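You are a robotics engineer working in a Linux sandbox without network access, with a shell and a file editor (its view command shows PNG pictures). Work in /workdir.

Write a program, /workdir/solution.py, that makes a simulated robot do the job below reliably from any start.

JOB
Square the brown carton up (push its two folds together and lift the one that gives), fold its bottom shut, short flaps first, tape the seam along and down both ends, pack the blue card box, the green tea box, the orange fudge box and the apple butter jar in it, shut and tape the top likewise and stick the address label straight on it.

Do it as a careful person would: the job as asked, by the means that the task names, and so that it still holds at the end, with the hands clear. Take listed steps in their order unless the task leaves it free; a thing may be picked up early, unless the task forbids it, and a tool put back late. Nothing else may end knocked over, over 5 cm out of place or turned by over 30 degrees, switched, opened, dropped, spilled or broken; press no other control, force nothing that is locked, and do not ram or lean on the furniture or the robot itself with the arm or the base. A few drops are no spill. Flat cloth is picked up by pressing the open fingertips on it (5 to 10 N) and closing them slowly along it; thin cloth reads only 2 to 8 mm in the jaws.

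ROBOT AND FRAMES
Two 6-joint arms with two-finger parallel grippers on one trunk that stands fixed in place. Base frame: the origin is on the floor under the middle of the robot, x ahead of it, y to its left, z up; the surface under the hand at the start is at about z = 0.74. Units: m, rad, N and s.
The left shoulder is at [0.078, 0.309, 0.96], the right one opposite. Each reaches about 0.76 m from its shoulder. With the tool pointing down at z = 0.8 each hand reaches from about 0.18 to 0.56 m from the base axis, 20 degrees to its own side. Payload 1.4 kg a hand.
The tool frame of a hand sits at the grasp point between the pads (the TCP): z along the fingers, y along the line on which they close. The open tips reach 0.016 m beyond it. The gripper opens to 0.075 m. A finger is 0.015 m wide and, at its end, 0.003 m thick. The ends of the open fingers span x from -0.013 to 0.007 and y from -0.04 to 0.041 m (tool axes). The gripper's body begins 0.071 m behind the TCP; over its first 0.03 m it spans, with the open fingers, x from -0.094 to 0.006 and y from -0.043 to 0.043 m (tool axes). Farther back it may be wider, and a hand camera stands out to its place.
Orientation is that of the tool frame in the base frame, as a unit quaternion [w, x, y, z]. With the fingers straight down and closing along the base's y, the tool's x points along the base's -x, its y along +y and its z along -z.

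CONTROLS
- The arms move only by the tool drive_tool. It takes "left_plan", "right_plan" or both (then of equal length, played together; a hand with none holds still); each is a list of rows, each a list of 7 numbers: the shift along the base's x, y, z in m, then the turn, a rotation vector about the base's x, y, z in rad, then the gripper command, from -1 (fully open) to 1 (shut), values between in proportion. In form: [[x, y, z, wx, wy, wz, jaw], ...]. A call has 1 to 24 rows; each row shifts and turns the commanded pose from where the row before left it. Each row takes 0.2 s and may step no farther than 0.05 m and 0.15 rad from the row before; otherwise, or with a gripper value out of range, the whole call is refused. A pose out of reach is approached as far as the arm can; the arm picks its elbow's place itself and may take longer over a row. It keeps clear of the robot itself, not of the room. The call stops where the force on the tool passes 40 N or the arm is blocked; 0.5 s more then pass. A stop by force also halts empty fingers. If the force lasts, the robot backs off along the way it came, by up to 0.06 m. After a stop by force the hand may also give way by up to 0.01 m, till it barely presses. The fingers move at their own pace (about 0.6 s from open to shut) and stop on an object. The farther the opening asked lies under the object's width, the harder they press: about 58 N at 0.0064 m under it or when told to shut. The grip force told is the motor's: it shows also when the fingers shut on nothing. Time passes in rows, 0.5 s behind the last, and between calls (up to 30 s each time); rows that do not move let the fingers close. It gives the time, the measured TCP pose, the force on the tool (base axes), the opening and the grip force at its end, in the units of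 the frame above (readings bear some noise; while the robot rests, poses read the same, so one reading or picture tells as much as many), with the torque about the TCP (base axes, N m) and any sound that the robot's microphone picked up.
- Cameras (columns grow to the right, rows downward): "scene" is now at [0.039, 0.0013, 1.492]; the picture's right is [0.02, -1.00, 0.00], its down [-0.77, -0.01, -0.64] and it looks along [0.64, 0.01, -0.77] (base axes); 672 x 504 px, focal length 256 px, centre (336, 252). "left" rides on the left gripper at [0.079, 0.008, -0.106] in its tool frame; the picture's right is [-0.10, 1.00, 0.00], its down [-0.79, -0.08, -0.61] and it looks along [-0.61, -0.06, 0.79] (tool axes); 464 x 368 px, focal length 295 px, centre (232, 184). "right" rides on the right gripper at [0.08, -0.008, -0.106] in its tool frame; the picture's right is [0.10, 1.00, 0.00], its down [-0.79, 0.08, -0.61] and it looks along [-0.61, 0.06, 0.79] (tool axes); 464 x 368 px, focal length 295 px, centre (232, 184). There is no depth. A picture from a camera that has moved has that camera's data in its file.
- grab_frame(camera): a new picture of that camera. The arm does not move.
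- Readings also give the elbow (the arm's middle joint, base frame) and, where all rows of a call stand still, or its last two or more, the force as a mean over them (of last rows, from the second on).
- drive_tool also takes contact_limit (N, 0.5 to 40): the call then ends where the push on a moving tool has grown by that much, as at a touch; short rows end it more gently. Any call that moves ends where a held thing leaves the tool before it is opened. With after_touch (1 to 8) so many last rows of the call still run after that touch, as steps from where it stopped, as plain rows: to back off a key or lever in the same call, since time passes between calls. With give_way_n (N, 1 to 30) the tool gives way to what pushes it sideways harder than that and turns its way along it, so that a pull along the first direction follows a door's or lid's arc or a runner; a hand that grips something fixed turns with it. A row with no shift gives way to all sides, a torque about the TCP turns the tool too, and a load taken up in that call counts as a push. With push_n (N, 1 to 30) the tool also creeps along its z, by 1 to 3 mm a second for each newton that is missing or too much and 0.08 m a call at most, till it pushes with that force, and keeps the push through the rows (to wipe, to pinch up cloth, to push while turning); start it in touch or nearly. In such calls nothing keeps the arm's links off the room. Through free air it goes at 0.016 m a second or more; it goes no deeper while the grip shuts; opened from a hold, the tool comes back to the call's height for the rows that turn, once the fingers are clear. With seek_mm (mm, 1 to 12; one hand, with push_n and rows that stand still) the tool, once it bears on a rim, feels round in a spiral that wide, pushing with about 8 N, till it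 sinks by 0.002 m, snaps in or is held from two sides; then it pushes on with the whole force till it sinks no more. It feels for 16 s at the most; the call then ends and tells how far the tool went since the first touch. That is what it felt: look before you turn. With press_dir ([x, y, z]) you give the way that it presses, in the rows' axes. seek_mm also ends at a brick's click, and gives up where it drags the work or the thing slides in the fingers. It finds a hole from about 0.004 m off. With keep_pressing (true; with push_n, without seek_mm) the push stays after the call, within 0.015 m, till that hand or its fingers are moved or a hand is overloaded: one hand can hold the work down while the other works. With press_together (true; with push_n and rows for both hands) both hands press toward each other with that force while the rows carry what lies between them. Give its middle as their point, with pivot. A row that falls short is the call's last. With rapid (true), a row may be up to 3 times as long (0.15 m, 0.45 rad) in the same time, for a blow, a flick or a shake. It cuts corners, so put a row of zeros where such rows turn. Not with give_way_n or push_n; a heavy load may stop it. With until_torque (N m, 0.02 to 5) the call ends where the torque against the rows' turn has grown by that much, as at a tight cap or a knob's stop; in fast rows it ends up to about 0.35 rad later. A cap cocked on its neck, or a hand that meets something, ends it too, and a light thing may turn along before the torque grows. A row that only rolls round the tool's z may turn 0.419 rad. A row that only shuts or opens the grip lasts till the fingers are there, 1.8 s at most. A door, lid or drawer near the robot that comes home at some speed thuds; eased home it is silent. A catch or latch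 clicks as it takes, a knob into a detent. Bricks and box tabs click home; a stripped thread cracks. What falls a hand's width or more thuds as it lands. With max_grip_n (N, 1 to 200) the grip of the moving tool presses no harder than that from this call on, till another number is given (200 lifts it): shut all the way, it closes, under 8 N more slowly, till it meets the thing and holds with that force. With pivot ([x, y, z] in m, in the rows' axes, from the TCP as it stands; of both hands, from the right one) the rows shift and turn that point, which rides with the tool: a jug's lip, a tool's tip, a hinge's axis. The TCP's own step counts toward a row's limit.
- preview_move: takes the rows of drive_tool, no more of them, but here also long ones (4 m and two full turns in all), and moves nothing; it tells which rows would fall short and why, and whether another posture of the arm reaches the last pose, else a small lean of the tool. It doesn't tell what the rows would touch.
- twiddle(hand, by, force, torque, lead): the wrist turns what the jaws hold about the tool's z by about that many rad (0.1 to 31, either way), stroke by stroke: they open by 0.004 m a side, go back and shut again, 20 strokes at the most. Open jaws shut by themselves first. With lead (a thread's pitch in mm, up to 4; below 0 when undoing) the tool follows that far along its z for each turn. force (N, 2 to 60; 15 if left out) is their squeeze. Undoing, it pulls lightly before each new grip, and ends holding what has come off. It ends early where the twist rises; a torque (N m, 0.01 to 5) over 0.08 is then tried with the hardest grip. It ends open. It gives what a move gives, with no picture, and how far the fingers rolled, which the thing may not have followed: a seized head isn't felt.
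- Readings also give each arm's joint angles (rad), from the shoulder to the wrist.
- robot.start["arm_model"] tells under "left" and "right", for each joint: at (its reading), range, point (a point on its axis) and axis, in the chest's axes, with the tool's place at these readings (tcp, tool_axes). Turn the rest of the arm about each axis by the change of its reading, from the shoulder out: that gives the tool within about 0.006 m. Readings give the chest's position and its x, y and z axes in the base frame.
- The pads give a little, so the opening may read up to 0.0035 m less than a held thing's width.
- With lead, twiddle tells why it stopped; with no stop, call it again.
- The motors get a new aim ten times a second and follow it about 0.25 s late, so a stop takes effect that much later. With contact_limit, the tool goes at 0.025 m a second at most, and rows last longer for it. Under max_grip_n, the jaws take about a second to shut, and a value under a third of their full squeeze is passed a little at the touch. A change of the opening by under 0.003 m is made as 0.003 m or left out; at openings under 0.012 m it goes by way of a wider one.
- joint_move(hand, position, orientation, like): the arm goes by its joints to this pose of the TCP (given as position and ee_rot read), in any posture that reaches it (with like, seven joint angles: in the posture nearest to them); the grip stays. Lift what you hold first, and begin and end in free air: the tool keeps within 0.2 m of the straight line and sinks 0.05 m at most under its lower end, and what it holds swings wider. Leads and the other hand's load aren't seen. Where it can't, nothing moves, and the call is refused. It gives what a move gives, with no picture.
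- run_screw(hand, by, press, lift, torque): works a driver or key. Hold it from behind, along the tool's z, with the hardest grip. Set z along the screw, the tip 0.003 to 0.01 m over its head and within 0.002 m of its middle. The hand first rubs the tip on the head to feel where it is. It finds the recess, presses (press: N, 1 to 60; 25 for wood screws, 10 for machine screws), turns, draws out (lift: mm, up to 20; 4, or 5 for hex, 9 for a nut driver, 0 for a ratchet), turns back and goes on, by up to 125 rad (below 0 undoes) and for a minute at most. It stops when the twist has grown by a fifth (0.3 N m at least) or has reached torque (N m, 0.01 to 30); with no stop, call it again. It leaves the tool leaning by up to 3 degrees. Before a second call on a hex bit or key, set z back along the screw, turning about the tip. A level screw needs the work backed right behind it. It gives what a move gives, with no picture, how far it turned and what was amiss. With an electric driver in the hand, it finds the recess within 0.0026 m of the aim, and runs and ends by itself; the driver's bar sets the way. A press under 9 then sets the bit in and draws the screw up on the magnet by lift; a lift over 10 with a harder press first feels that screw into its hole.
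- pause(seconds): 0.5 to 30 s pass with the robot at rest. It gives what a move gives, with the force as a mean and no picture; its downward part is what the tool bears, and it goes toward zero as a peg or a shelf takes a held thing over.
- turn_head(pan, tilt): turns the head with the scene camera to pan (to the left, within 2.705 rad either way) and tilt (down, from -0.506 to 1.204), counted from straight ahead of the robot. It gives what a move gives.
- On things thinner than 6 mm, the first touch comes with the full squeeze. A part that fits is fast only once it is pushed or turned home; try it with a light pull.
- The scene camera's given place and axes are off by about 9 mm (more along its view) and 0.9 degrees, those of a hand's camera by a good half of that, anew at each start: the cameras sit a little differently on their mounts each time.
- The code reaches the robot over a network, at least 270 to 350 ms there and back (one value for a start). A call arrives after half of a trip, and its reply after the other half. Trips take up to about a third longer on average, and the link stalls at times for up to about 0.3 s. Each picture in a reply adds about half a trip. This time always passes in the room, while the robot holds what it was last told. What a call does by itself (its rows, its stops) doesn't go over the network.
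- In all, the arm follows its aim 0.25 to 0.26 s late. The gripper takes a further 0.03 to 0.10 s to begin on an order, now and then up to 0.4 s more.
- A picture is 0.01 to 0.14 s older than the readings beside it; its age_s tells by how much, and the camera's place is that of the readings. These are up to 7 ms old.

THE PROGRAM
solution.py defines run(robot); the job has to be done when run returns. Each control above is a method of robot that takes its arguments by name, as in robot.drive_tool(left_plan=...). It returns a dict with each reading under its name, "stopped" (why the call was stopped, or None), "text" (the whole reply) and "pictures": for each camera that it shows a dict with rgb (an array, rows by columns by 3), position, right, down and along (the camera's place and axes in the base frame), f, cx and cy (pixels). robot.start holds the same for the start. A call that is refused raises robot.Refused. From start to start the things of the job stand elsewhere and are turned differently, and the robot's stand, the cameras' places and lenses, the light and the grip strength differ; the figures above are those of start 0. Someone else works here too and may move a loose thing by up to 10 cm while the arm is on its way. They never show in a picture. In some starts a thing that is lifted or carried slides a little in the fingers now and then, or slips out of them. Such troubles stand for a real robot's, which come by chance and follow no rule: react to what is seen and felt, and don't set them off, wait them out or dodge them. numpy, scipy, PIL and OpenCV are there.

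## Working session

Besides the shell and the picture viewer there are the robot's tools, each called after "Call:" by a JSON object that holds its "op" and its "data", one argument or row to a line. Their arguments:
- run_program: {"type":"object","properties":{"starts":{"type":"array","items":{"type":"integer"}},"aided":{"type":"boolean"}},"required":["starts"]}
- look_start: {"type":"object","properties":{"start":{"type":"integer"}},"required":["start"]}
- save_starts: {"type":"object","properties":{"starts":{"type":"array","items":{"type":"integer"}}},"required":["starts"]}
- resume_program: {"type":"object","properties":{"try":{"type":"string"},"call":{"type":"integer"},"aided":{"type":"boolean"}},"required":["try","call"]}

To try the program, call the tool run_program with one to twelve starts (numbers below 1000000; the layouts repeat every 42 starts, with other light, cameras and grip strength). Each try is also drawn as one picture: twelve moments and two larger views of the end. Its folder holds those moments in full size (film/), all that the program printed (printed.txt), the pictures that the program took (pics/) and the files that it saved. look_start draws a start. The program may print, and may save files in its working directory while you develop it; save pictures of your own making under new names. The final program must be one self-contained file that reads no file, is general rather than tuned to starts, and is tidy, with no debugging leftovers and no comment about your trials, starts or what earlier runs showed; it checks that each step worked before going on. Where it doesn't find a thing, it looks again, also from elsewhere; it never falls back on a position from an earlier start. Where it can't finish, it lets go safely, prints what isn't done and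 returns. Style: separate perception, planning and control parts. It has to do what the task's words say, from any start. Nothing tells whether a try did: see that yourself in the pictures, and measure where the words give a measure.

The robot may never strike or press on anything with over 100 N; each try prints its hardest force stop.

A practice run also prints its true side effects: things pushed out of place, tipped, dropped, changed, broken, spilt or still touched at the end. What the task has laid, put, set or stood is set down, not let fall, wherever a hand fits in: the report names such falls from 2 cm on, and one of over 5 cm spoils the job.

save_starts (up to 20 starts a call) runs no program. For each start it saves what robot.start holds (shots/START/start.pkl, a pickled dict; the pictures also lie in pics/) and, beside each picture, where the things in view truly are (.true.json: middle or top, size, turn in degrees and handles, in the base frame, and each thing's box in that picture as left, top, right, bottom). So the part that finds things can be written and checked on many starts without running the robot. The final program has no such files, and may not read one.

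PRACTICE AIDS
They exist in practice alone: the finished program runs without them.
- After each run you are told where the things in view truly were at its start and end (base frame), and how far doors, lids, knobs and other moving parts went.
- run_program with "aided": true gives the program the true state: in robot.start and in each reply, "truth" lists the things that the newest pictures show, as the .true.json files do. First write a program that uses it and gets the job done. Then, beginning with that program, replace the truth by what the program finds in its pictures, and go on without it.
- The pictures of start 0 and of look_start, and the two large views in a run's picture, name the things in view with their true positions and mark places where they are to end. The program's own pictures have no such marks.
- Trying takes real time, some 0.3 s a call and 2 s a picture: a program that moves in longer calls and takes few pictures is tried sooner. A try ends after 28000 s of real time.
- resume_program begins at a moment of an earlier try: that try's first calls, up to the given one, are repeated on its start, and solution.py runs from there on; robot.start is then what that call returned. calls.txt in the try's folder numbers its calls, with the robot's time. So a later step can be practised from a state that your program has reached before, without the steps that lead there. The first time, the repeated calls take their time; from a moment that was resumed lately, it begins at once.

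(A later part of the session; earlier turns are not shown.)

View /workdir/v/a.png

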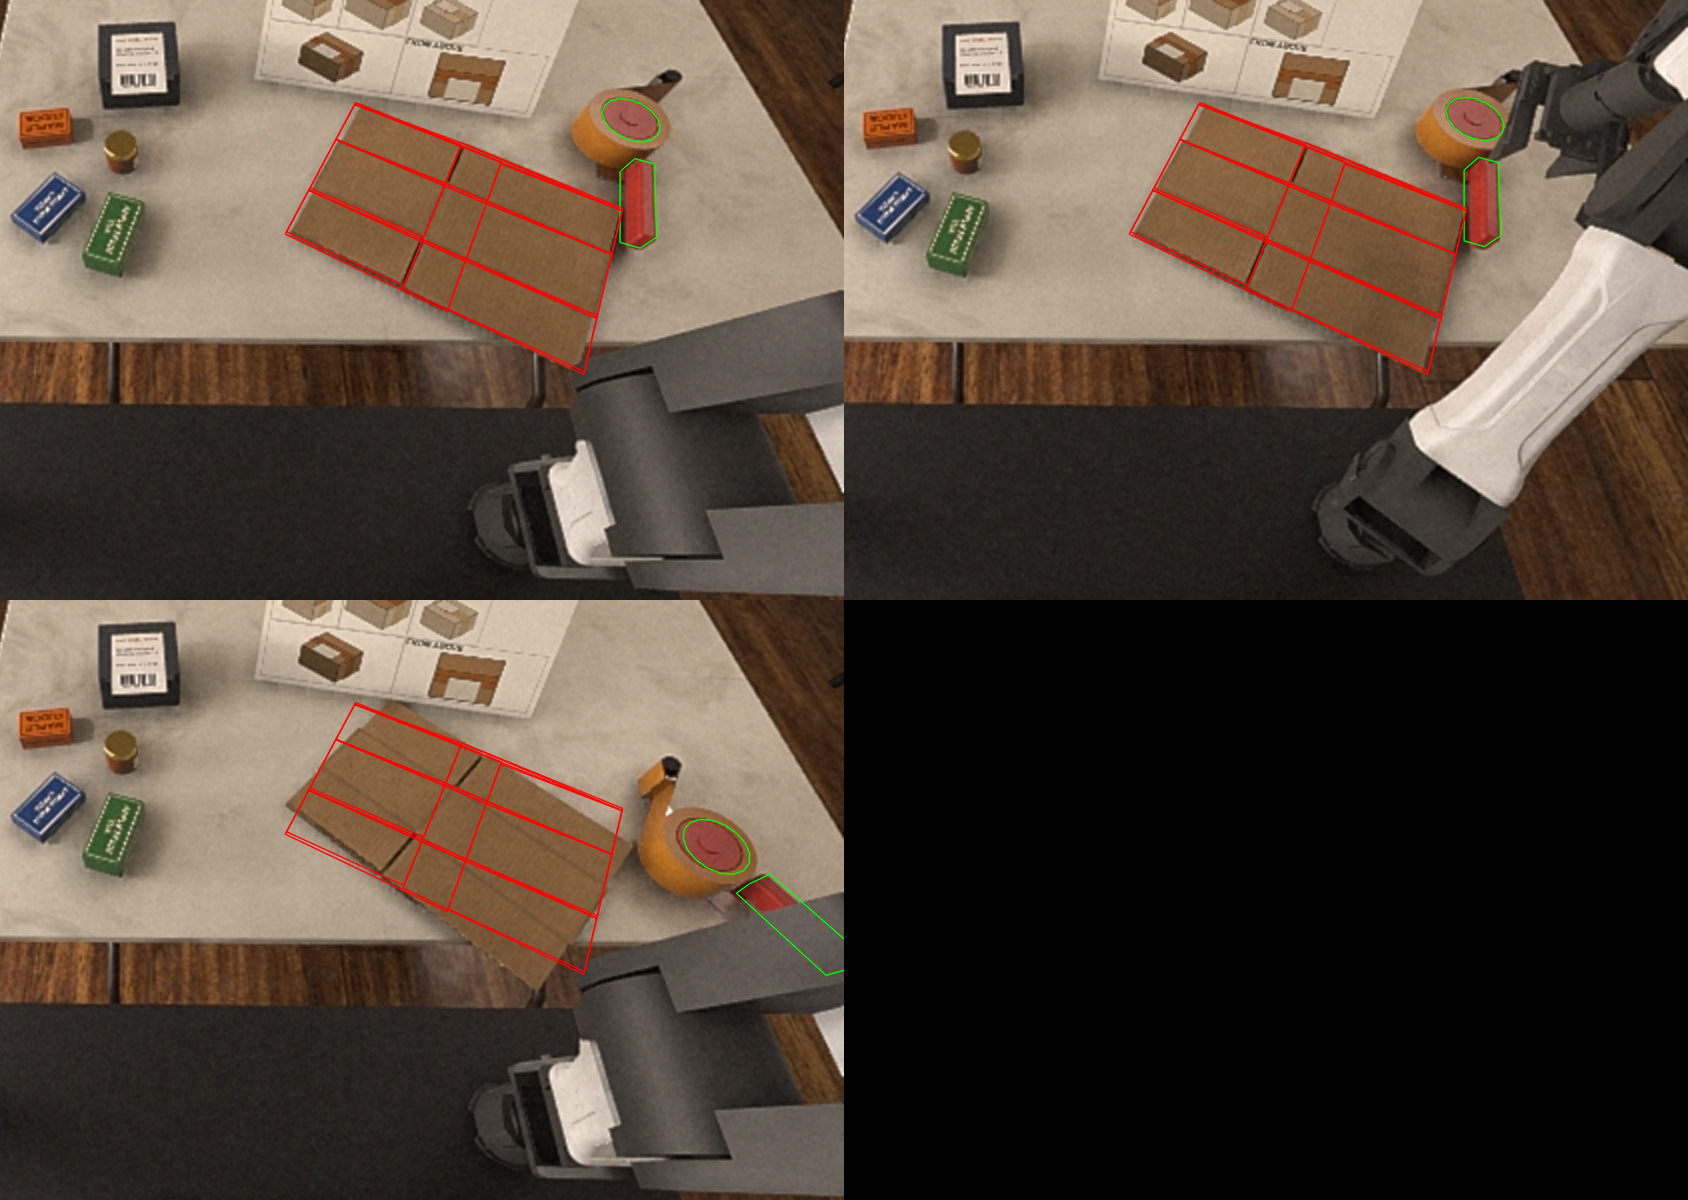

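```bash
cd /workdir && python - <<'E'
from ed import *
sub('50',"    cost = float(tightness(room.space(points).min()))\n","    cost = float(tightness(room.space(points).min() - Carton.CARD))      # flat card may lie between the points\n")
sub('60','''    frames = gun.toward(target, np.linspace(0, 1, 5))
    return (choose((lean''','''    frames = gun.toward(target, np.linspace(0, 1, 9))
    return (choose((lean''')
sub('60',"+ sweep(room, frames.place(gun.frame.local(gun.points())[:, None])))","+ sweep(room, frames.place(gun.frame.local(gun.points(0.03))[:, None])[:, 1:]))")
sub('80','''        self.clear(self.places.needed)
        self.park_gun()
''','''        self.clear(self.places.needed)
        self.place_flat(self.look())
        self.park_gun()
''')
sub('80',"    TRIES = 3\n","    TRIES = 5\n")
sub('40','''    fit = Fit(view, evidence, [thing])
    area =''','''    glare = view.tone.max(2) > 1.15
    fit = Fit(view, np.where(glare, np.maximum(evidence, 0), evidence), [thing])
    area =''')
sub('75',"        self.scene = self.head = self.latest = None\n","        self.scene = self.head = self.latest = self.doubted = None\n")
sub('75','''        """Make sure, with the hands at it, that a thing has not been moved; by a hand's camera if one is named."""
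        if has_moved(self.hand_view(arm), self.scene, thing, 0.018) if arm else has_moved(self.view(), self.scene, thing):
            raise Setback(f'the {thing.name} has been moved')
''','''        """Make sure, with the hands at it, that a thing has not been moved; by a hand's camera if one is named.

        A doubt is not raised again about a thing that a clear look has since found at the same place.
        """
        view, most = (self.hand_view(arm), 0.018) if arm else (self.view(), 0.014)
        if has_moved(view, self.scene, thing, most):
            before, self.doubted = self.doubted, thing
            if not (before and before.name == thing.name and before.apart(thing) < 0.005):
                raise Setback(f'the {thing.name} seems to have been moved')
''')
E
python build.py e_job.py ORACLE=False TRIES=5 >/dev/null; cat > t_a.py <<'E'
from core import *
import dv,glob
for run in sorted({d.split('/')[-1].split('_')[0] for d in glob.glob('runs/*/log.pkl') for d in [d[:-8]]})[-14:]:
  for st,L in dv.logs(run):
    for e in L:
        if e['camera']!='scene' and 'state' in e and ('pack' in e['note'] or 'room' in e['note']):
            try: v,S=dv.view_of(e)
            except Exception as x: continue
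            a=LEFT if e['camera']=='left' else RIGHT; p=Frame(*a.chain(dv.joints(e,a))[:2]).origin
            if not S.goods: continue
            g=min(S.goods.values(),key=lambda g:np.hypot(g.x-p[0],g.y-p[1]))
            if np.hypot(g.x-p[0],g.y-p[1])>.03: continue
            t=true_thing(e['T'],g)
            print(run,st,e['n'],g.name[:5],diff(t,g),has_moved(v,S,g,.018),[int(has_moved(v,S,replace(g,x=g.x+dx,y=g.y+dy),.018)) for dx,dy in((.025,0),(-.025,0),(0,.025),(0,-.025))])
E
timeout 500 python t_a.py
```

```text
077 19 385 blue  4,1,1 False [1, 1, 0, 1]
077 19 407 blue  4,1,0 False [1, 1, 1, 1]
077 19 434 green 2,1,-1 False [0, 1, 1, 1]
077 19 456 green 4,0,-0 False [1, 1, 1, 1]
077 19 483 orang 3,1,-2 False [0, 1, 1, 1]
077 19 506 orang 3,1,-2 False [1, 1, 1, 1]
079 19 483 orang 2,1,1 False [0, 1, 1, 1]
079 19 501 orang 4,1,0 False [1, 1, 1, 1]
079 19 527 apple 11,1,-17 False [1, 1, 1, 1]
079 19 552 apple 5,2,-11 False [1, 1, 1, 1]
090 1 59 apple 7,0,1 False [1, 1, 1, 1]
090 3 58 blue  3,-2,1 False [1, 0, 1, 1]
090 4 57 apple 6,2,2 False [1, 1, 1, 1]
090 4 77 blue  4,1,1 False [1, 1, 1, 1]
093 42 56 orang 4,0,-0 True [1, 1, 1, 1]
093 42 65 orang 4,-0,-1 True [1, 1, 1, 1]
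093 42 74 orang 4,0,-0 True [1, 1, 1, 1]
093 43 61 apple 7,1,-8 False [0, 1, 1, 1]
093 43 401 blue  6,0,0 False [1, 1, 1, 1]
093 43 423 blue  4,1,0 False [1, 1, 1, 1]
093 43 450 green 4,0,-0 False [1, 0, 1, 1]
093 43 468 green 4,1,-1 False [1, 1, 1, 1]
093 43 490 orang 5,1,-1 False [1, 0, 1, 1]
093 43 511 orang 4,1,-1 False [1, 1, 1, 1]
093 43 532 apple 6,2,-8 False [1, 1, 1, 1]
093 43 550 apple 6,1,-14 False [1, 1, 1, 1]
093 46 54 apple 2,2,-17 False [1, 1, 1, 1]
093 46 72 blue  -2,2,-1 False [1, 1, 1, 1]
093 49 56 apple 5,2,1 False [0, 1, 1, 1]
093 50 61 blue  5,0,1 False [1, 1, 1, 1]
093 50 84 apple 9,1,-17 False [1, 1, 1, 1]
093 50 109 green 4,1,-0 False [1, 1, 1, 1]
093 51 56 green 4,0,-0 False [1, 0, 1, 1]
093 51 75 apple 8,1,-11 False [1, 1, 1, 1]
093 53 55 apple 6,0,-20 False [1, 1, 1, 0]
093 53 68 apple 8,0,-32 False [0, 1, 1, 1]
093 53 400 blue  4,-1,-1 False [0, 1, 1, 1]
093 53 423 green 4,-0,0 False [1, 1, 1, 1]
093 53 442 green 4,-0,0 False [1, 1, 0, 1]
093 53 465 orang 6,-0,-2 False [1, 0, 1, 1]
093 53 483 orang 4,1,1 False [1, 1, 0, 1]
093 53 509 apple 6,0,16 False [0, 1, 1, 1]
093 53 527 apple 6,0,2 False [0, 1, 1, 1]
093 54 53 apple 13,60,-16 True [1, 1, 1, 1]
093 54 62 apple 8,5,4 False [1, 1, 1, 1]
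093 54 82 blue  7,1,-1 False [1, 1, 1, 1]
093 56 54 blue  4,0,0 False [1, 1, 1, 1]
093 57 54 blue  3,-1,-0 False [1, 1, 1, 1]
093 57 73 apple 5,-0,-15 False [1, 1, 1, 1]
```

```bash
cd /workdir && python - <<'E'
from ed import *
sub('75',"        self.scene = self.head = self.latest = self.doubted = None\n","        self.scene = self.head = self.latest = None\n        self.doubted = {}\n")
sub('75','''        if has_moved(view, self.scene, thing, most):
            before, self.doubted = self.doubted, thing
            if not (before and before.name == thing.name and before.apart(thing) < 0.005):
                raise Setback(f'the {thing.name} seems to have been moved')
''','''        before = self.doubted.pop(thing.name, None)
        if has_moved(view, self.scene, thing, most) and not (before and before.apart(thing) < 0.005):
            self.doubted[thing.name] = thing
            raise Setback(f'the {thing.name} seems to have been moved')
''')
E
python build.py e_job.py ORACLE=False TRIES=5 >/dev/null; export OMP_NUM_THREADS=1; (timeout 570 python t_places.py $(seq 0 2 41) > pl0.txt 2>&1 &  timeout 570 python t_places.py $(seq 1 2 41) > pl1.txt 2>&1; wait); sort -n pl0.txt pl1.txt | cut -c1-220
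```

```text
 0 49 -22  -7 | 45 -13  34 | 48 -13  10 | 45 -17  28 stay gun 60 -64  20 clear bL pack BGOA 65s
 1 44 -17   0 | 44 -13  34 | 47 -13  10 | 45 -17  28      gun 55 -58  20 clear aL pack BGOA 28s
 2 47 -14  -7 | 45 -13  34 | 47 -13  10 | 45 -17  28 stay gun 58 -58  20 clear  pack BGOA 26s
 3 48 -19  11 | 45 -13  34 | 47 -13  10 | 45 -17  28 stay gun 55 -66  20 clear bL pack BgOA 33s
 4 47 -17   0 | 45 -13  34 | 47 -13  10 | 45 -17  28      gun 58 -58  20 clear aL pack bGOA 27s
 5 48 -15   5 | 45 -13  34 | 47 -13  10 | 45 -17  28      gun 63 -56  30 clear  pack BGOA 33s
 6  !! {'there is no room to move the thing': 1478, 'the right hand has no room for the move': 27, 'the left hand has no room for the move': 36, "the place is too near the table's edge": 28} ['choose_places', 'cheapest']
 7 46 -17   0 | 45 -13  34 | 47 -13  10 | 45 -17  28      gun 58 -58  20 clear aL pack BGOA 26s
 8 44 -19   0 | 44 -13  34 | 47 -13  10 | 45 -17  28      gun 58 -64  20 clear bLaLgL pack bGOA 31s
 9 45 -17   0 | 45 -13  34 | 47 -13  10 | 45 -17  28      gun 53 -61  20 clear aR pack BGOA 27s
10 47 -27   0 | 45 -13  34 | 45 -13  10 | 45 -17  28 stay !! {'the right hand has no reach for the move': 96, 'there is no place for the tape gun': 642, "the place is too near the table's edge": 187} ['plan_gun_parking',
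11 46 -17   0 | 45 -13  34 | 47 -13  10 | 45 -17  28      gun 55 -61  20 clear aL pack bGOA 27s
12 46 -17   5 | 45 -13  34 | 47 -13  10 | 45 -17  28      gun 50 -66  30 clear gLaLbL pack BGOA 30s
13 41 -29  -6 | 45 -13  34 | 47 -13  10 | 44 -15  40 stay !! {'the right hand has no reach for the move': 93, 'there is no place for the tape gun': 678, "the place is too near the table's edge": 154} ['plan_gun_parking',
14 43 -19   0 | 45 -13  34 | 45 -15  10 | 45 -17  28      gun 58 -61  20 clear  pack bGOA 35s
15 47 -17   0 | 45 -13  34 | 47 -13  10 | 45 -17  28      gun 60 -61  20 clear bLaL pack bGOA 27s
16 46 -15   5 | 45 -13  34 | 47 -13  10 | 45 -17  28      gun 63 -61  20 clear  pack bGOA 26s
17  !! {"the place is too near the table's edge": 6, 'there is no room to move the thing': 1540, 'the left hand has no room for the move': 9, 'the right hand has no room for the move': 14} ['choose_places', 'cheapest'] 8
18 49 -19   0 | 45 -13  34 | 48 -15  10 | 45 -17  28      !! {'the right hand has no reach for the move': 85, 'there is no place for the tape gun': 501, "the place is too near the table's edge": 339} ['plan_gun_parking',
19 45 -17   3 | 45 -13  34 | 47 -13  10 | 45 -17  28 stay gun 58 -58  30 clear aL pack BGOA 27s
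20 47 -17   0 | 45 -13  34 | 47 -13  10 | 45 -17  28      gun 60 -61  20 clear bLaR pack BGOA 27s
21 45 -17   0 | 45 -13  34 | 47 -13  10 | 45 -17  28      gun 50 -64  20 clear aL pack BGOa 31s
22 45 -17   0 | 45 -13  34 | 47 -13  10 | 45 -17  28      gun 60 -53  30 clear  pack BGOA 27s
23 48 -19   0 | 45 -13  34 | 47 -15   0 | 45 -17  28      gun 55 -66  20 clear gLoLbL pack (g)BGOA 33s
24 46 -17  -5 | 45 -13  34 | 47 -13  10 | 45 -17  28      gun 58 -64  20 clear aL pack bGOA 29s
25 43 -17   0 | 44 -13  34 | 47 -13  10 | 44 -13  34      gun 58 -53  30 clear  pack bGOA 30s
26 49 -19   0 | 45 -13  34 | 48 -13  10 | 45 -17  28      gun 60 -64  20 clear gLaR pack BGOA 58s
27 42 -17  -5 | 44 -13  34 | 47 -13  10 | 44 -13  34      gun 53 -56  30 clear oL pack B(o)(a)GOA 32s
28 46 -17   0 | 45 -13  34 | 47 -13  10 | 45 -17  28      gun 60 -53  30 clear aL pack bGOA 27s
29 43  -9 -10 | 44 -11  34 | 47 -13  10 | 42 -15  28      gun 50 -51  30 clear bLaL pack BGOA 35s
31 40 -25 -10 | 44 -13  34 | 47 -13  10 | 44 -17  28      gun 53 -61  30 clear  pack bGOA 39s
```

```bash
cd /workdir && python - <<'E'
from ed import *
sub('src/hook.py',"job.driver.heard=set(); ROBOT.job=job","job.driver.heard=set(); job.driver.__dict__.setdefault('bracing',None); ROBOT.job=job")
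E
python build.py e_job.py ORACLE=False TRIES=4; python -m pyflakes solution.py 2>/dev/null | head; export OMP_NUM_THREADS=1; nohup python t_places.py 30 32 33 34 35 36 37 38 39 40 41 > pl2.txt 2>&1 &
sleep 1; echo started
```

```text
startedTraceback (most recent call last):
  File "<stdin>", line 2, in <module>
  File "/workdir/ed.py", line 3, in sub
    s=open(f).read(); assert s.count(a)>=1,(f,a); assert n!=1 or s.count(a)==1,('many',f,a); open(f,'w').write(s.replace(a,b))
                             ^^^^^^^^^^^^^
AssertionError: ('/workdir/src/hook.py', 'job.driver.heard=set(); ROBOT.job=job')
```

```bash
cd /workdir && grep -n "heard=set" src/hook.py; ls -lat runs | head -20; ls -lat src . | head -40; ps aux | grep t_places | head; cat pl2.txt | cut -c1-200
```

```text
total 504
drwxr-xr-x  10 agent agent 4096 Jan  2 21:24 ..
drwxr-xr-x   4 agent agent 4096 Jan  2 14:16 094_start19
drwxr-xr-x 126 agent agent 4096 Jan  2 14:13 .
drwxr-xr-x   4 agent agent 4096 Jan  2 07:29 093_start43
drwxr-xr-x   4 agent agent 4096 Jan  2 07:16 093_start53
drwxr-xr-x   4 agent agent 4096 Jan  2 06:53 093_start51
drwxr-xr-x   4 agent agent 4096 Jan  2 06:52 093_start46
drwxr-xr-x   4 agent agent 4096 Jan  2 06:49 093_start50
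drwxr-xr-x   4 agent agent 4096 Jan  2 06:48 093_start56
drwxr-xr-x   4 agent agent 4096 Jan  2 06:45 093_start47
drwxr-xr-x   4 agent agent 4096 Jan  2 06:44 093_start57
drwxr-xr-x   4 agent agent 4096 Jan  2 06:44 093_start49
drwxr-xr-x   4 agent agent 4096 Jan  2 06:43 093_start44
drwxr-xr-x   4 agent agent 4096 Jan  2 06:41 093_start54
drwxr-xr-x   4 agent agent 4096 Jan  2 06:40 093_start42
drwxr-xr-x   4 agent agent 4096 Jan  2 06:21 092_start3
drwxr-xr-x   4 agent agent 4096 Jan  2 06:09 091_start2
drwxr-xr-x   4 agent agent 4096 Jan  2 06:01 090_start4
drwxr-xr-x   4 agent agent 4096 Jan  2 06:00 090_start3
.:
total 656
drwxr-xr-x  10 agent agent   4096 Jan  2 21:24 .
-rw-r--r--   1 agent agent      0 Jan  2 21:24 pl2.txt
-rw-r--r--   1 agent agent 137668 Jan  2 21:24 solution.py
-rw-r--r--   1 agent agent 132411 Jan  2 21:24 core.py
-rw-r--r--   1 agent agent   1855 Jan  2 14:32 pl0.txt
-rw-r--r--   1 agent agent   1815 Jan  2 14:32 pl1.txt
-rw-r--r--   1 agent agent    859 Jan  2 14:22 t_a.py
-rw-r--r--   1 agent agent    571 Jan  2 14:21 t_b.py
-rw-r--r--   1 agent agent    659 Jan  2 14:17 t_self4.py
-rw-r--r--   1 agent agent    939 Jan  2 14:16 t_self3.py
drwxr-xr-x 126 agent agent   4096 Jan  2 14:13 runs
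-rw-r--r--   1 agent agent   1515 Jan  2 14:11 e_self3.py
-rw-r--r--   1 agent agent   2135 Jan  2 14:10 t_map.py
-rw-r--r--   1 agent agent    980 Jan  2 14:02 trc.py
-rw-r--r--   1 agent agent    645 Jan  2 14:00 t_tmp.py
-rw-r--r--   1 agent agent   1122 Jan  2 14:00 t_pin.py
-rw-r--r--   1 agent agent   2166 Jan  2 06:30 t_places.py
-rw-r--r--   1 agent agent    728 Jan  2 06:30 t1.py
-rw-r--r--   1 agent agent    765 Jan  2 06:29 p0.txt
-rw-r--r--   1 agent agent    789 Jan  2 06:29 p1.txt
-rw-r--r--   1 agent agent    673 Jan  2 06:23 m1.txt
-rw-r--r--   1 agent agent   5235 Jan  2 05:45 e_job.py
-rw-r--r--   1 agent agent    818 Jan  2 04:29 t_arc.py
-rw-r--r--   1 agent agent   1057 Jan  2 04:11 t_self.py
-rw-r--r--   1 agent agent   1713 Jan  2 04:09 e_self2.py
-rw-r--r--   1 agent agent   1053 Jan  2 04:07 t_pair.py
-rw-r--r--   1 agent agent   1856 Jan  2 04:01 e_self.py
-rw-r--r--   1 agent agent    717 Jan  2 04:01 t_arms.py
-rw-r--r--   1 agent agent    757 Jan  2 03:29 t_stow.py
-rw-r--r--   1 agent agent   2296 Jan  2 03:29 e_tmp.py
-rw-r--r--   1 agent agent   6461 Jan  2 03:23 e_pack.py
-rw-r--r--   1 agent agent    958 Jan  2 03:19 t_tape.py
-rw-r--r--   1 agent agent    579 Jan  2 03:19 t_amb.py
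-rw-r--r--   1 agent agent    709 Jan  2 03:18 t_fit.py
drwxr-xr-x   2 agent agent   4096 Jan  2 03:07 v
-rw-r--r--   1 agent agent    648 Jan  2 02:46 tp.py
-rw-r--r--   1 agent agent   2559 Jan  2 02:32 dv.py
agent    17100  0.0  0.0   4320  2652 ?        S    21:24   0:00 grep t_places
```

```bash
cd /workdir && python - <<'E'
from ed import *
sub('e_job.py',"job.driver.heard=set(); ROBOT.job=job","job.driver.heard=set(); job.driver.__dict__.setdefault('bracing',None); ROBOT.job=job")
E
python build.py e_job.py ORACLE=False TRIES=4; python -c "import ast;ast.parse(open('solution.py').read());print('ok')"
```

```text
ok
```

Call:
{"op": "run_program", "data": {
  "starts": [42,44,46,47,49,50,51,52,53,54,56,57],
  "aided": true
}}

```text
start 42: the program ran to its end; ended at 1745 s after 886 calls; force stops 0; side effects: none; picture: runs/095_start42/film.png
truly, at the start (base frame, m): brown carton middle [0.487, -0.219, 0.742], turned -97.0 degrees; blue card box middle [0.436, -0.005, 0.75], turned 36.0 degrees; brown carton inside top [0.443, -0.213, 0.823], turned -97.0 degrees; green tea box middle [0.46, 0.165, 0.759], turned 30.0 degrees; orange fudge box middle [0.564, 0.06, 0.755], turned -81.0 degrees; apple butter jar middle [0.575, 0.272, 0.764], turned -55.0 degrees; address label middle [0.712, 0.038, 0.815], turned -98.0 degrees; brown carton left bottom flap middle [0.404, -0.178, 0.748], turned to 0.0 degrees (shut 90.0, open 0.0); brown carton front bottom flap middle [0.397, -0.207, 0.742], turned to 0.0 degrees (shut 90.0, open 0.0); brown carton back bottom flap middle [0.376, -0.365, 0.751], turned to 0.0 degrees (shut 90.0, open 0.0); brown carton left wall middle [0.491, -0.189, 0.748], turned to 2.0 degrees (shut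 90.0, open 0.0); brown carton back wall middle [0.467, -0.377, 0.751], turned to 178.0 degrees (shut 90.0, open 0.0); brown carton left top flap middle [0.578, -0.2, 0.748], turned to 0.0 degrees (shut 90.0, open 0.0); brown carton front top flap middle [0.578, -0.23, 0.742], turned to 0.0 degrees (shut 90.0, open 0.0); brown carton back top flap middle [0.557, -0.389, 0.751], turned to 0.0 degrees (shut 90.0, open 0.0)
truly, at the end (base frame, m): brown carton inside top [0.436, 0.105, 0.857], turned -44.0 degrees; apple butter jar middle [0.474, 0.159, 0.767], turned 136.0 degrees; address label middle [0.712, 0.038, 0.815], turned -98.0 degrees
truly, parts that move: brown carton left bottom flap turns from 90 (shut) to 0 (open) degrees: 0 at the start, 0 to 115.1 on the way, 89.7 at the end; brown carton front bottom flap turns from 90 (shut) to 0 (open) degrees: 0 at the start, -0.1 to 90.5 on the way, 90 at the end; brown carton back bottom flap turns from 90 (shut) to 0 (open) degrees: 0 at the start, -3.1 to 90.3 on the way, 90 at the end; brown carton left wall turns from 90 (shut) to 0 (open) degrees: 2 at the start, 2 to 135 on the way, 92.1 at the end; brown carton back wall turns from 90 (shut) to 0 (open) degrees: 178 at the start, 45 to 178 on the way, 87.8 at the end; brown carton left top flap turns from 90 (shut) to 0 (open) degrees: 0 at the start, -2.1 to 106.6 on the way, 90 at the end; brown carton front top flap turns from 90 (shut) to 0 (open) degrees: 0 at the start, -2.1 to 84.6 on the way, 77 at the end; brown carton back top flap turns from 90 (shut) to 0 (open) degrees: 0 at the start, -1.6 to 90.7 on the way, 52.2 at the end
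@436 Trying to pack the blue card box: the blue card box is not in the jaws.
@528 Trying to pack the orange fudge box: moved.
@710 Trying to fold the top shut: the left hand met something.
@724 Trying to fold the top shut: moved.
@835 ['right hand out of reach, approached as far as the arm can: row 1 (row 1: the arm would meet the other arm; short by 0.003 m and 0.017 rad)']
@835 Trying to tape the top: an arm fell short.
@836 ['left hand out of reach, approached as far as the arm can: row 1 (row 1: the arm would meet the other arm; short by 0.016 m and 0.017 rad)']
@836 Getting the left hand clear: an arm fell short.
@843 Getting the right hand clear: the right hand met something.
@854 Trying to tape the top: not seen.
@857 ['left hand out of reach, approached as far as the arm can: row 6 (row 6: joint 4 at its end (1 is at the shoulder); short by 0.016 m and 0.052 rad)']
@857 Getting the left hand clear: an arm fell short.
@874 Trying to tape the top: not seen.
@884 Trying to tape the top: not seen.
@886 Not done: tape the top; stick the label on; put the tape gun back.

start 44: the program ran to its end; ended at 1695 s after 826 calls; force stops 0; side effects: none; picture: runs/095_start44/film.png
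truly, at the start (base frame, m): brown carton middle [0.465, -0.143, 0.742], turned -97.0 degrees; blue card box middle [0.394, 0.15, 0.75], turned 123.0 degrees; brown carton inside top [0.421, -0.137, 0.823], turned -97.0 degrees; green tea box middle [0.422, 0.303, 0.759], turned 22.0 degrees; orange fudge box middle [0.514, 0.112, 0.755], turned -155.0 degrees; apple butter jar middle [0.563, 0.23, 0.764], turned 166.0 degrees; address label middle [0.672, 0.128, 0.815], turned -122.0 degrees; brown carton left bottom flap middle [0.382, -0.102, 0.748], turned to 0.0 degrees (shut 90.0, open 0.0); brown carton front bottom flap middle [0.375, -0.131, 0.742], turned to 0.0 degrees (shut 90.0, open 0.0); brown carton left wall middle [0.469, -0.113, 0.748], turned to 2.0 degrees (shut 90.0, open 0.0); brown carton back bottom flap middle [0.354, -0.29, 0.751], turned to 0.0 degrees (shut 90.0, open 0.0); brown carton back wall middle [0.445, -0.301, 0.751], turned to 178.0 degrees (shut 90.0, open 0.0); brown carton left top flap middle [0.556, -0.124, 0.748], turned to 0.0 degrees (shut 90.0, open 0.0); brown carton front top flap middle [0.556, -0.154, 0.742], turned to 0.0 degrees (shut 90.0, open 0.0); brown carton back top flap middle [0.535, -0.313, 0.751], turned to 0.0 degrees (shut 90.0, open 0.0); label feeder middle [0.694, 0.114, 0.777], turned -122.0 degrees
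truly, at the end (base frame, m): apple butter jar middle [0.444, -0.135, 0.791], turned 148.0 degrees; address label middle [0.443, -0.139, 0.845], turned -149.0 degrees
truly, parts that move: brown carton left bottom flap turns from 90 (shut) to 0 (open) degrees: 0 at the start, 0 to 113.6 on the way, 89.7 at the end; brown carton front bottom flap turns from 90 (shut) to 0 (open) degrees: 0 at the start, -0.2 to 90.4 on the way, 90 at the end; brown carton left wall turns from 90 (shut) to 0 (open) degrees: 2 at the start, 2 to 135 on the way, 92.1 at the end; brown carton back bottom flap turns from 90 (shut) to 0 (open) degrees: 0 at the start, -2.1 to 90.3 on the way, 90 at the end; brown carton back wall turns from 90 (shut) to 0 (open) degrees: 178 at the start, 45 to 178 on the way, 87.9 at the end; brown carton left top flap turns from 90 (shut) to 0 (open) degrees: 0 at the start, -2.8 to 106.9 on the way, 90 at the end; brown carton front top flap turns from 90 (shut) to 0 (open) degrees: 0 at the start, -2.1 to 90.3 on the way, 90.2 at the end; brown carton back top flap turns from 90 (shut) to 0 (open) degrees: 0 at the start, -1.9 to 90.7 on the way, 90.2 at the end
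@826 The carton is packed, taped and labelled.

start 46: the program ran to its end; ended at 846 s after 443 calls; force stops 0; side effects: none; picture: runs/095_start46/film.png
truly, at the start (base frame, m): brown carton middle [0.47, -0.136, 0.742], turned -78.0 degrees; blue card box middle [0.323, 0.049, 0.75], turned 89.0 degrees; brown carton inside top [0.427, -0.145, 0.823], turned -78.0 degrees; green tea box middle [0.36, 0.28, 0.759], turned -124.0 degrees; orange fudge box middle [0.621, 0.199, 0.755], turned -133.0 degrees; apple butter jar middle [0.417, 0.053, 0.764], turned -8.0 degrees; address label middle [0.629, 0.071, 0.815], turned -84.0 degrees; brown carton left bottom flap middle [0.379, -0.125, 0.748], turned to 0.0 degrees (shut 90.0, open 0.0); brown carton front bottom flap middle [0.381, -0.155, 0.742], turned to 0.0 degrees (shut 90.0, open 0.0); brown carton left wall middle [0.464, -0.107, 0.748], turned to 2.0 degrees (shut 90.0, open 0.0); brown carton back bottom flap middle [0.414, -0.312, 0.751], turned to 0.0 degrees (shut 90.0, open 0.0); brown carton back wall middle [0.504, -0.292, 0.751], turned to 178.0 degrees (shut 90.0, open 0.0); brown carton left top flap middle [0.55, -0.088, 0.748], turned to 0.0 degrees (shut 90.0, open 0.0); brown carton front top flap middle [0.56, -0.117, 0.742], turned to 0.0 degrees (shut 90.0, open 0.0); brown carton back top flap middle [0.593, -0.273, 0.751], turned to 0.0 degrees (shut 90.0, open 0.0); label feeder middle [0.655, 0.073, 0.777], turned -84.0 degrees
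truly, at the end (base frame, m): brown carton middle [0.452, -0.173, 0.871], turned -20.0 degrees; blue card box middle [0.323, 0.049, 0.75], turned 89.0 degrees; brown carton inside top [0.479, -0.096, 0.916], turned -20.0 degrees; green tea box middle [0.36, 0.28, 0.759], turned -124.0 degrees; orange fudge box middle [0.621, 0.199, 0.755], turned -133.0 degrees; apple butter jar middle [0.452, 0.082, 0.764], turned -8.0 degrees; address label middle [0.629, 0.071, 0.815], turned -84.0 degrees
truly, parts that move: brown carton left bottom flap turns from 90 (shut) to 0 (open) degrees: 0 at the start, 0 to 115 on the way, 87.5 at the end; brown carton front bottom flap turns from 90 (shut) to 0 (open) degrees: 0 at the start, -0.2 to 90.3 on the way, 52.6 at the end; brown carton left wall turns from 90 (shut) to 0 (open) degrees: 2 at the start, 2 to 134.9 on the way, 89.6 at the end; brown carton back bottom flap turns from 90 (shut) to 0 (open) degrees: 0 at the start, -2.8 to 90.3 on the way, 53.3 at the end; brown carton back wall turns from 90 (shut) to 0 (open) degrees: 178 at the start, 45.1 to 178 on the way, 90.4 at the end; brown carton left top flap turns from 90 (shut) to 0 (open) degrees: 0 at the start, 0 to 6.4 on the way, 1.2 at the end; brown carton front top flap turns from 90 (shut) to 0 (open) degrees: 0 at the start, -2.1 to 8.2 on the way, 1.2 at the end; brown carton back top flap turns from 90 (shut) to 0 (open) degrees: 0 at the start, -3.1 to 10.1 on the way, 1.3 at the end
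@288 Trying to fold the bottom shut: the right hand met something.
@369 Trying to tape the bottom: the right hand has no reach for the move.
@391 Trying to tape the bottom: not seen.
@414 Trying to tape the bottom: not seen.
@438 Trying to tape the bottom: not seen.
@443 Not done: tape the bottom; lay it on its side; stand it upright; pack the blue card box; pack the green tea box; pack the orange fudge box; pack the apple butter jar; fold the top shut; tape the top; stick the label on; put the tape gun back.

start 47: the program ran to its end; ended at 837 s after 393 calls; force stops 0; side effects: none; picture: runs/095_start47/film.png
truly, at the start (base frame, m): brown carton middle [0.44, -0.116, 0.742], turned -107.0 degrees; blue card box middle [0.323, 0.121, 0.75], turned -119.0 degrees; brown carton inside top [0.398, -0.103, 0.823], turned -107.0 degrees; green tea box middle [0.377, 0.307, 0.759], turned 168.0 degrees; orange fudge box middle [0.481, 0.25, 0.755], turned -106.0 degrees; apple butter jar middle [0.423, 0.156, 0.764], turned 43.0 degrees; address label middle [0.622, 0.143, 0.815], turned -112.0 degrees; brown carton left bottom flap middle [0.366, -0.062, 0.748], turned to 0.0 degrees (shut 90.0, open 0.0); brown carton front bottom flap middle [0.353, -0.089, 0.742], turned to 0.0 degrees (shut 90.0, open 0.0); brown carton left wall middle [0.449, -0.088, 0.748], turned to 2.0 degrees (shut 90.0, open 0.0); brown carton back bottom flap middle [0.306, -0.242, 0.751], turned to 0.0 degrees (shut 90.0, open 0.0); brown carton back wall middle [0.393, -0.269, 0.751], turned to 178.0 degrees (shut 90.0, open 0.0); brown carton left top flap middle [0.533, -0.114, 0.748], turned to 0.0 degrees (shut 90.0, open 0.0); brown carton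 front top flap middle [0.528, -0.143, 0.742], turned to 0.0 degrees (shut 90.0, open 0.0); brown carton back top flap middle [0.48, -0.296, 0.751], turned to 0.0 degrees (shut 90.0, open 0.0); label feeder middle [0.646, 0.133, 0.777], turned -112.0 degrees
truly, at the end (base frame, m): brown carton middle [0.365, -0.164, 0.871], turned -51.0 degrees; blue card box middle [0.323, 0.121, 0.75], turned -119.0 degrees; green tea box middle [0.377, 0.307, 0.759], turned 168.0 degrees; orange fudge box middle [0.481, 0.25, 0.755], turned -106.0 degrees; apple butter jar middle [0.423, 0.156, 0.764], turned 43.0 degrees; address label middle [0.622, 0.143, 0.815], turned -112.0 degrees
truly, parts that move: brown carton left bottom flap turns from 90 (shut) to 0 (open) degrees: 0 at the start, 0 to 112.4 on the way, 87.6 at the end; brown carton front bottom flap turns from 90 (shut) to 0 (open) degrees: 0 at the start, -1.6 to 90.4 on the way, 52.5 at the end; brown carton left wall turns from 90 (shut) to 0 (open) degrees: 2 at the start, 2 to 135 on the way, 89.6 at the end; brown carton back bottom flap turns from 90 (shut) to 0 (open) degrees: 0 at the start, -2.5 to 90.3 on the way, 53.3 at the end; brown carton back wall turns from 90 (shut) to 0 (open) degrees: 178 at the start, 45 to 178 on the way, 90.4 at the end; brown carton left top flap turns from 90 (shut) to 0 (open) degrees: 0 at the start, 0 to 0 on the way, -0 at the end; brown carton front top flap turns from 90 (shut) to 0 (open) degrees: 0 at the start, 0 to 2 on the way, 0.7 at the end; brown carton back top flap turns from 90 (shut) to 0 (open) degrees: 0 at the start, 0 to 3.7 on the way, 1.4 at the end
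@47 ["right hand out of reach, approached as far as the arm can: row 10 (row 10: the arm would meet the robot's body; short by 0.002 m and 0.087 rad)"]
@47 Trying to find the things: an arm fell short.
@337 Trying to tape the bottom: the right hand has no reach for the move.
@364 Trying to tape the bottom: moved.
@377 Trying to tape the bottom: not seen.
@389 Trying to tape the bottom: moved.
@393 Not done: tape the bottom; lay it on its side; stand it upright; pack the blue card box; pack the green tea box; pack the orange fudge box; pack the apple butter jar; fold the top shut; tape the top; stick the label on; put the tape gun back.

start 49: the program ran to its end; ended at 878 s after 453 calls; force stops 0; side effects: none; picture: runs/095_start49/film.png
truly, at the start (base frame, m): brown carton middle [0.326, -0.112, 0.742], turned -71.0 degrees; blue card box middle [0.367, 0.098, 0.75], turned 35.0 degrees; brown carton inside top [0.284, -0.126, 0.823], turned -71.0 degrees; green tea box middle [0.297, 0.271, 0.759], turned -112.0 degrees; orange fudge box middle [0.534, 0.233, 0.755], turned -102.0 degrees; apple butter jar middle [0.48, 0.069, 0.764], turned 149.0 degrees; address label middle [0.618, 0.142, 0.815], turned -89.0 degrees; brown carton left wall middle [0.316, -0.083, 0.748], turned to 2.0 degrees (shut 90.0, open 0.0); brown carton left bottom flap middle [0.234, -0.112, 0.748], turned to 0.0 degrees (shut 90.0, open 0.0); brown carton left top flap middle [0.399, -0.055, 0.748], turned to 0.0 degrees (shut 90.0, open 0.0); brown carton front bottom flap middle [0.24, -0.142, 0.742], turned to 0.0 degrees (shut 90.0, open 0.0); brown carton front top flap middle [0.412, -0.082, 0.742], turned to 0.0 degrees (shut 90.0, open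 0.0); brown carton back wall middle [0.378, -0.263, 0.751], turned to 178.0 degrees (shut 90.0, open 0.0); brown carton back bottom flap middle [0.292, -0.293, 0.751], turned to 0.0 degrees (shut 90.0, open 0.0); brown carton back top flap middle [0.465, -0.233, 0.751], turned to 0.0 degrees (shut 90.0, open 0.0); label feeder middle [0.644, 0.143, 0.777], turned -89.0 degrees
truly, at the end (base frame, m): blue card box middle [0.367, 0.098, 0.75], turned 35.0 degrees; brown carton inside top [0.405, -0.095, 0.824], turned -100.0 degrees; green tea box middle [0.297, 0.271, 0.759], turned -112.0 degrees; orange fudge box middle [0.534, 0.233, 0.755], turned -102.0 degrees; apple butter jar middle [0.491, 0.103, 0.764], turned 148.0 degrees; address label middle [0.618, 0.142, 0.815], turned -89.0 degrees
truly, parts that move: brown carton left wall turns from 90 (shut) to 0 (open) degrees: 2 at the start, 2 to 42.2 on the way, 9.1 at the end; brown carton left bottom flap turns from 90 (shut) to 0 (open) degrees: 0 at the start, -1.1 to 1.1 on the way, -0.7 at the end; brown carton left top flap turns from 90 (shut) to 0 (open) degrees: 0 at the start, -0.1 to 0.1 on the way, -0.1 at the end; brown carton front bottom flap turns from 90 (shut) to 0 (open) degrees: 0 at the start, -0.6 to 2.7 on the way, 0.6 at the end; brown carton front top flap turns from 90 (shut) to 0 (open) degrees: 0 at the start, -0.1 to 0.8 on the way, -0.1 at the end; brown carton back wall turns from 90 (shut) to 0 (open) degrees: 178 at the start, 137.8 to 178 on the way, 170.9 at the end; brown carton back bottom flap turns from 90 (shut) to 0 (open) degrees: 0 at the start, -1 to 2.1 on the way, -0.8 at the end; brown carton back top flap turns from 90 (shut) to 0 (open) degrees: 0 at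 the start, 0 to 0.1 on the way, 0.1 at the end
@184 Trying to square the carton: the carton is not square.
@261 Trying to square the carton: the carton is not square.
@339 Trying to square the carton: the right hand met something.
@451 Trying to square the carton: the carton is not square.
@453 Not done: square the carton; stand it bottom up; fold the bottom shut; tape the bottom; lay it on its side; stand it upright; pack the blue card box; pack the green tea box; pack the orange fudge box; pack the apple butter jar; fold the top shut; tape the top; stick the label on; put the tape gun back.

start 50: the program ran to its end; ended at 938 s after 459 calls; force stops 0; side effects: none; picture: runs/095_start50/film.png
truly, at the start (base frame, m): blue card box middle [0.356, 0.027, 0.75], turned -87.0 degrees; brown carton inside top [0.335, -0.193, 0.823], turned -96.0 degrees; green tea box middle [0.272, 0.02, 0.759], turned 81.0 degrees; orange fudge box middle [0.424, 0.211, 0.755], turned 86.0 degrees; apple butter jar middle [0.453, 0.021, 0.764], turned -160.0 degrees; address label middle [0.564, 0.093, 0.815], turned -69.0 degrees; brown carton left bottom flap middle [0.295, -0.159, 0.748], turned to 0.0 degrees (shut 90.0, open 0.0); brown carton front bottom flap middle [0.288, -0.188, 0.742], turned to 0.0 degrees (shut 90.0, open 0.0); brown carton left wall middle [0.382, -0.168, 0.748], turned to 2.0 degrees (shut 90.0, open 0.0); brown carton back bottom flap middle [0.271, -0.347, 0.751], turned to 0.0 degrees (shut 90.0, open 0.0); brown carton back wall middle [0.361, -0.357, 0.751], turned to 178.0 degrees (shut 90.0, open 0.0); brown carton left top flap middle [0.469, -0.178, 0.748], turned to 0.0 degrees (shut 90.0, open 0.0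); brown carton front top flap middle [0.47, -0.208, 0.742], turned to 0.0 degrees (shut 90.0, open 0.0); brown carton back top flap middle [0.452, -0.367, 0.751], turned to 0.0 degrees (shut 90.0, open 0.0); leaflet middle [0.696, -0.228, 0.873], turned -84.0 degrees
truly, at the end (base frame, m): brown carton middle [0.45, -0.147, 0.742], turned -95.0 degrees; blue card box middle [0.356, 0.119, 0.75], turned -43.0 degrees; brown carton inside top [0.405, -0.143, 0.824], turned -95.0 degrees; green tea box middle [0.268, 0.24, 0.759], turned 81.0 degrees; orange fudge box middle [0.424, 0.211, 0.755], turned 86.0 degrees; apple butter jar middle [0.514, 0.224, 0.764], turned -159.0 degrees; address label middle [0.564, 0.093, 0.815], turned -69.0 degrees; red tape gun middle [0.395, -0.659, 0.769], turned 20.0 degrees
truly, parts that move: brown carton left bottom flap turns from 90 (shut) to 0 (open) degrees: 0 at the start, 0 to 1.9 on the way, 0.3 at the end; brown carton front bottom flap turns from 90 (shut) to 0 (open) degrees: 0 at the start, -1.1 to 1.5 on the way, -0 at the end; brown carton left wall turns from 90 (shut) to 0 (open) degrees: 2 at the start, 2 to 44.4 on the way, 9.8 at the end; brown carton back bottom flap turns from 90 (shut) to 0 (open) degrees: 0 at the start, -1.6 to 2.6 on the way, -1.2 at the end; brown carton back wall turns from 90 (shut) to 0 (open) degrees: 178 at the start, 135.6 to 178 on the way, 170.2 at the end; brown carton left top flap turns from 90 (shut) to 0 (open) degrees: 0 at the start, 0 to 0 on the way, 0 at the end; brown carton front top flap turns from 90 (shut) to 0 (open) degrees: 0 at the start, 0 to 0.3 on the way, 0.1 at the end; brown carton back top flap turns from 90 (shut) to 0 (open) degrees: 0 at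 the start, 0 to 0.1 on the way, 0.1 at the end
@208 Trying to square the carton: the right hand met something.
@291 Trying to square the carton: the right hand met something.
@372 Trying to square the carton: the right hand met something.
@452 Trying to square the carton: the right hand met something.
@459 Not done: square the carton; stand it bottom up; fold the bottom shut; tape the bottom; lay it on its side; stand it upright; pack the blue card box; pack the green tea box; pack the orange fudge box; pack the apple butter jar; fold the top shut; tape the top; stick the label on; put the tape gun back.

start 51: the program ran to its end; ended at 1889 s after 943 calls; force stops 0; side effects: none; picture: runs/095_start51/film.png
truly, at the start (base frame, m): blue card box middle [0.319, 0.279, 0.75], turned 4.0 degrees; brown carton inside top [0.342, -0.137, 0.823], turned -104.0 degrees; green tea box middle [0.251, 0.07, 0.759], turned 162.0 degrees; orange fudge box middle [0.422, 0.257, 0.755], turned -122.0 degrees; apple butter jar middle [0.559, 0.02, 0.764], turned 24.0 degrees; address label middle [0.515, 0.14, 0.815], turned -90.0 degrees; brown carton left bottom flap middle [0.307, -0.097, 0.748], turned to 0.0 degrees (shut 90.0, open 0.0); brown carton front bottom flap middle [0.296, -0.126, 0.742], turned to 0.0 degrees (shut 90.0, open 0.0); brown carton left wall middle [0.392, -0.118, 0.748], turned to 2.0 degrees (shut 90.0, open 0.0); brown carton back bottom flap middle [0.258, -0.281, 0.751], turned to 0.0 degrees (shut 90.0, open 0.0); brown carton back wall middle [0.346, -0.303, 0.751], turned to 178.0 degrees (shut 90.0, open 0.0); brown carton left top flap middle [0.477, -0.14, 0.748], turned to 0.0 degrees (shut 90.0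, open 0.0); brown carton front top flap middle [0.474, -0.17, 0.742], turned to 0.0 degrees (shut 90.0, open 0.0); brown carton back top flap middle [0.435, -0.325, 0.751], turned to 0.0 degrees (shut 90.0, open 0.0); label feeder middle [0.541, 0.14, 0.777], turned -90.0 degrees; leaflet middle [0.709, -0.22, 0.873], turned -90.0 degrees
truly, at the end (base frame, m): brown carton middle [0.517, -0.1, 0.792], turned -54.0 degrees; apple butter jar middle [0.478, -0.118, 0.791], turned 173.0 degrees; address label middle [0.515, 0.14, 0.815], turned -90.0 degrees; red tape gun middle [0.388, -0.602, 0.769], turned 28.0 degrees
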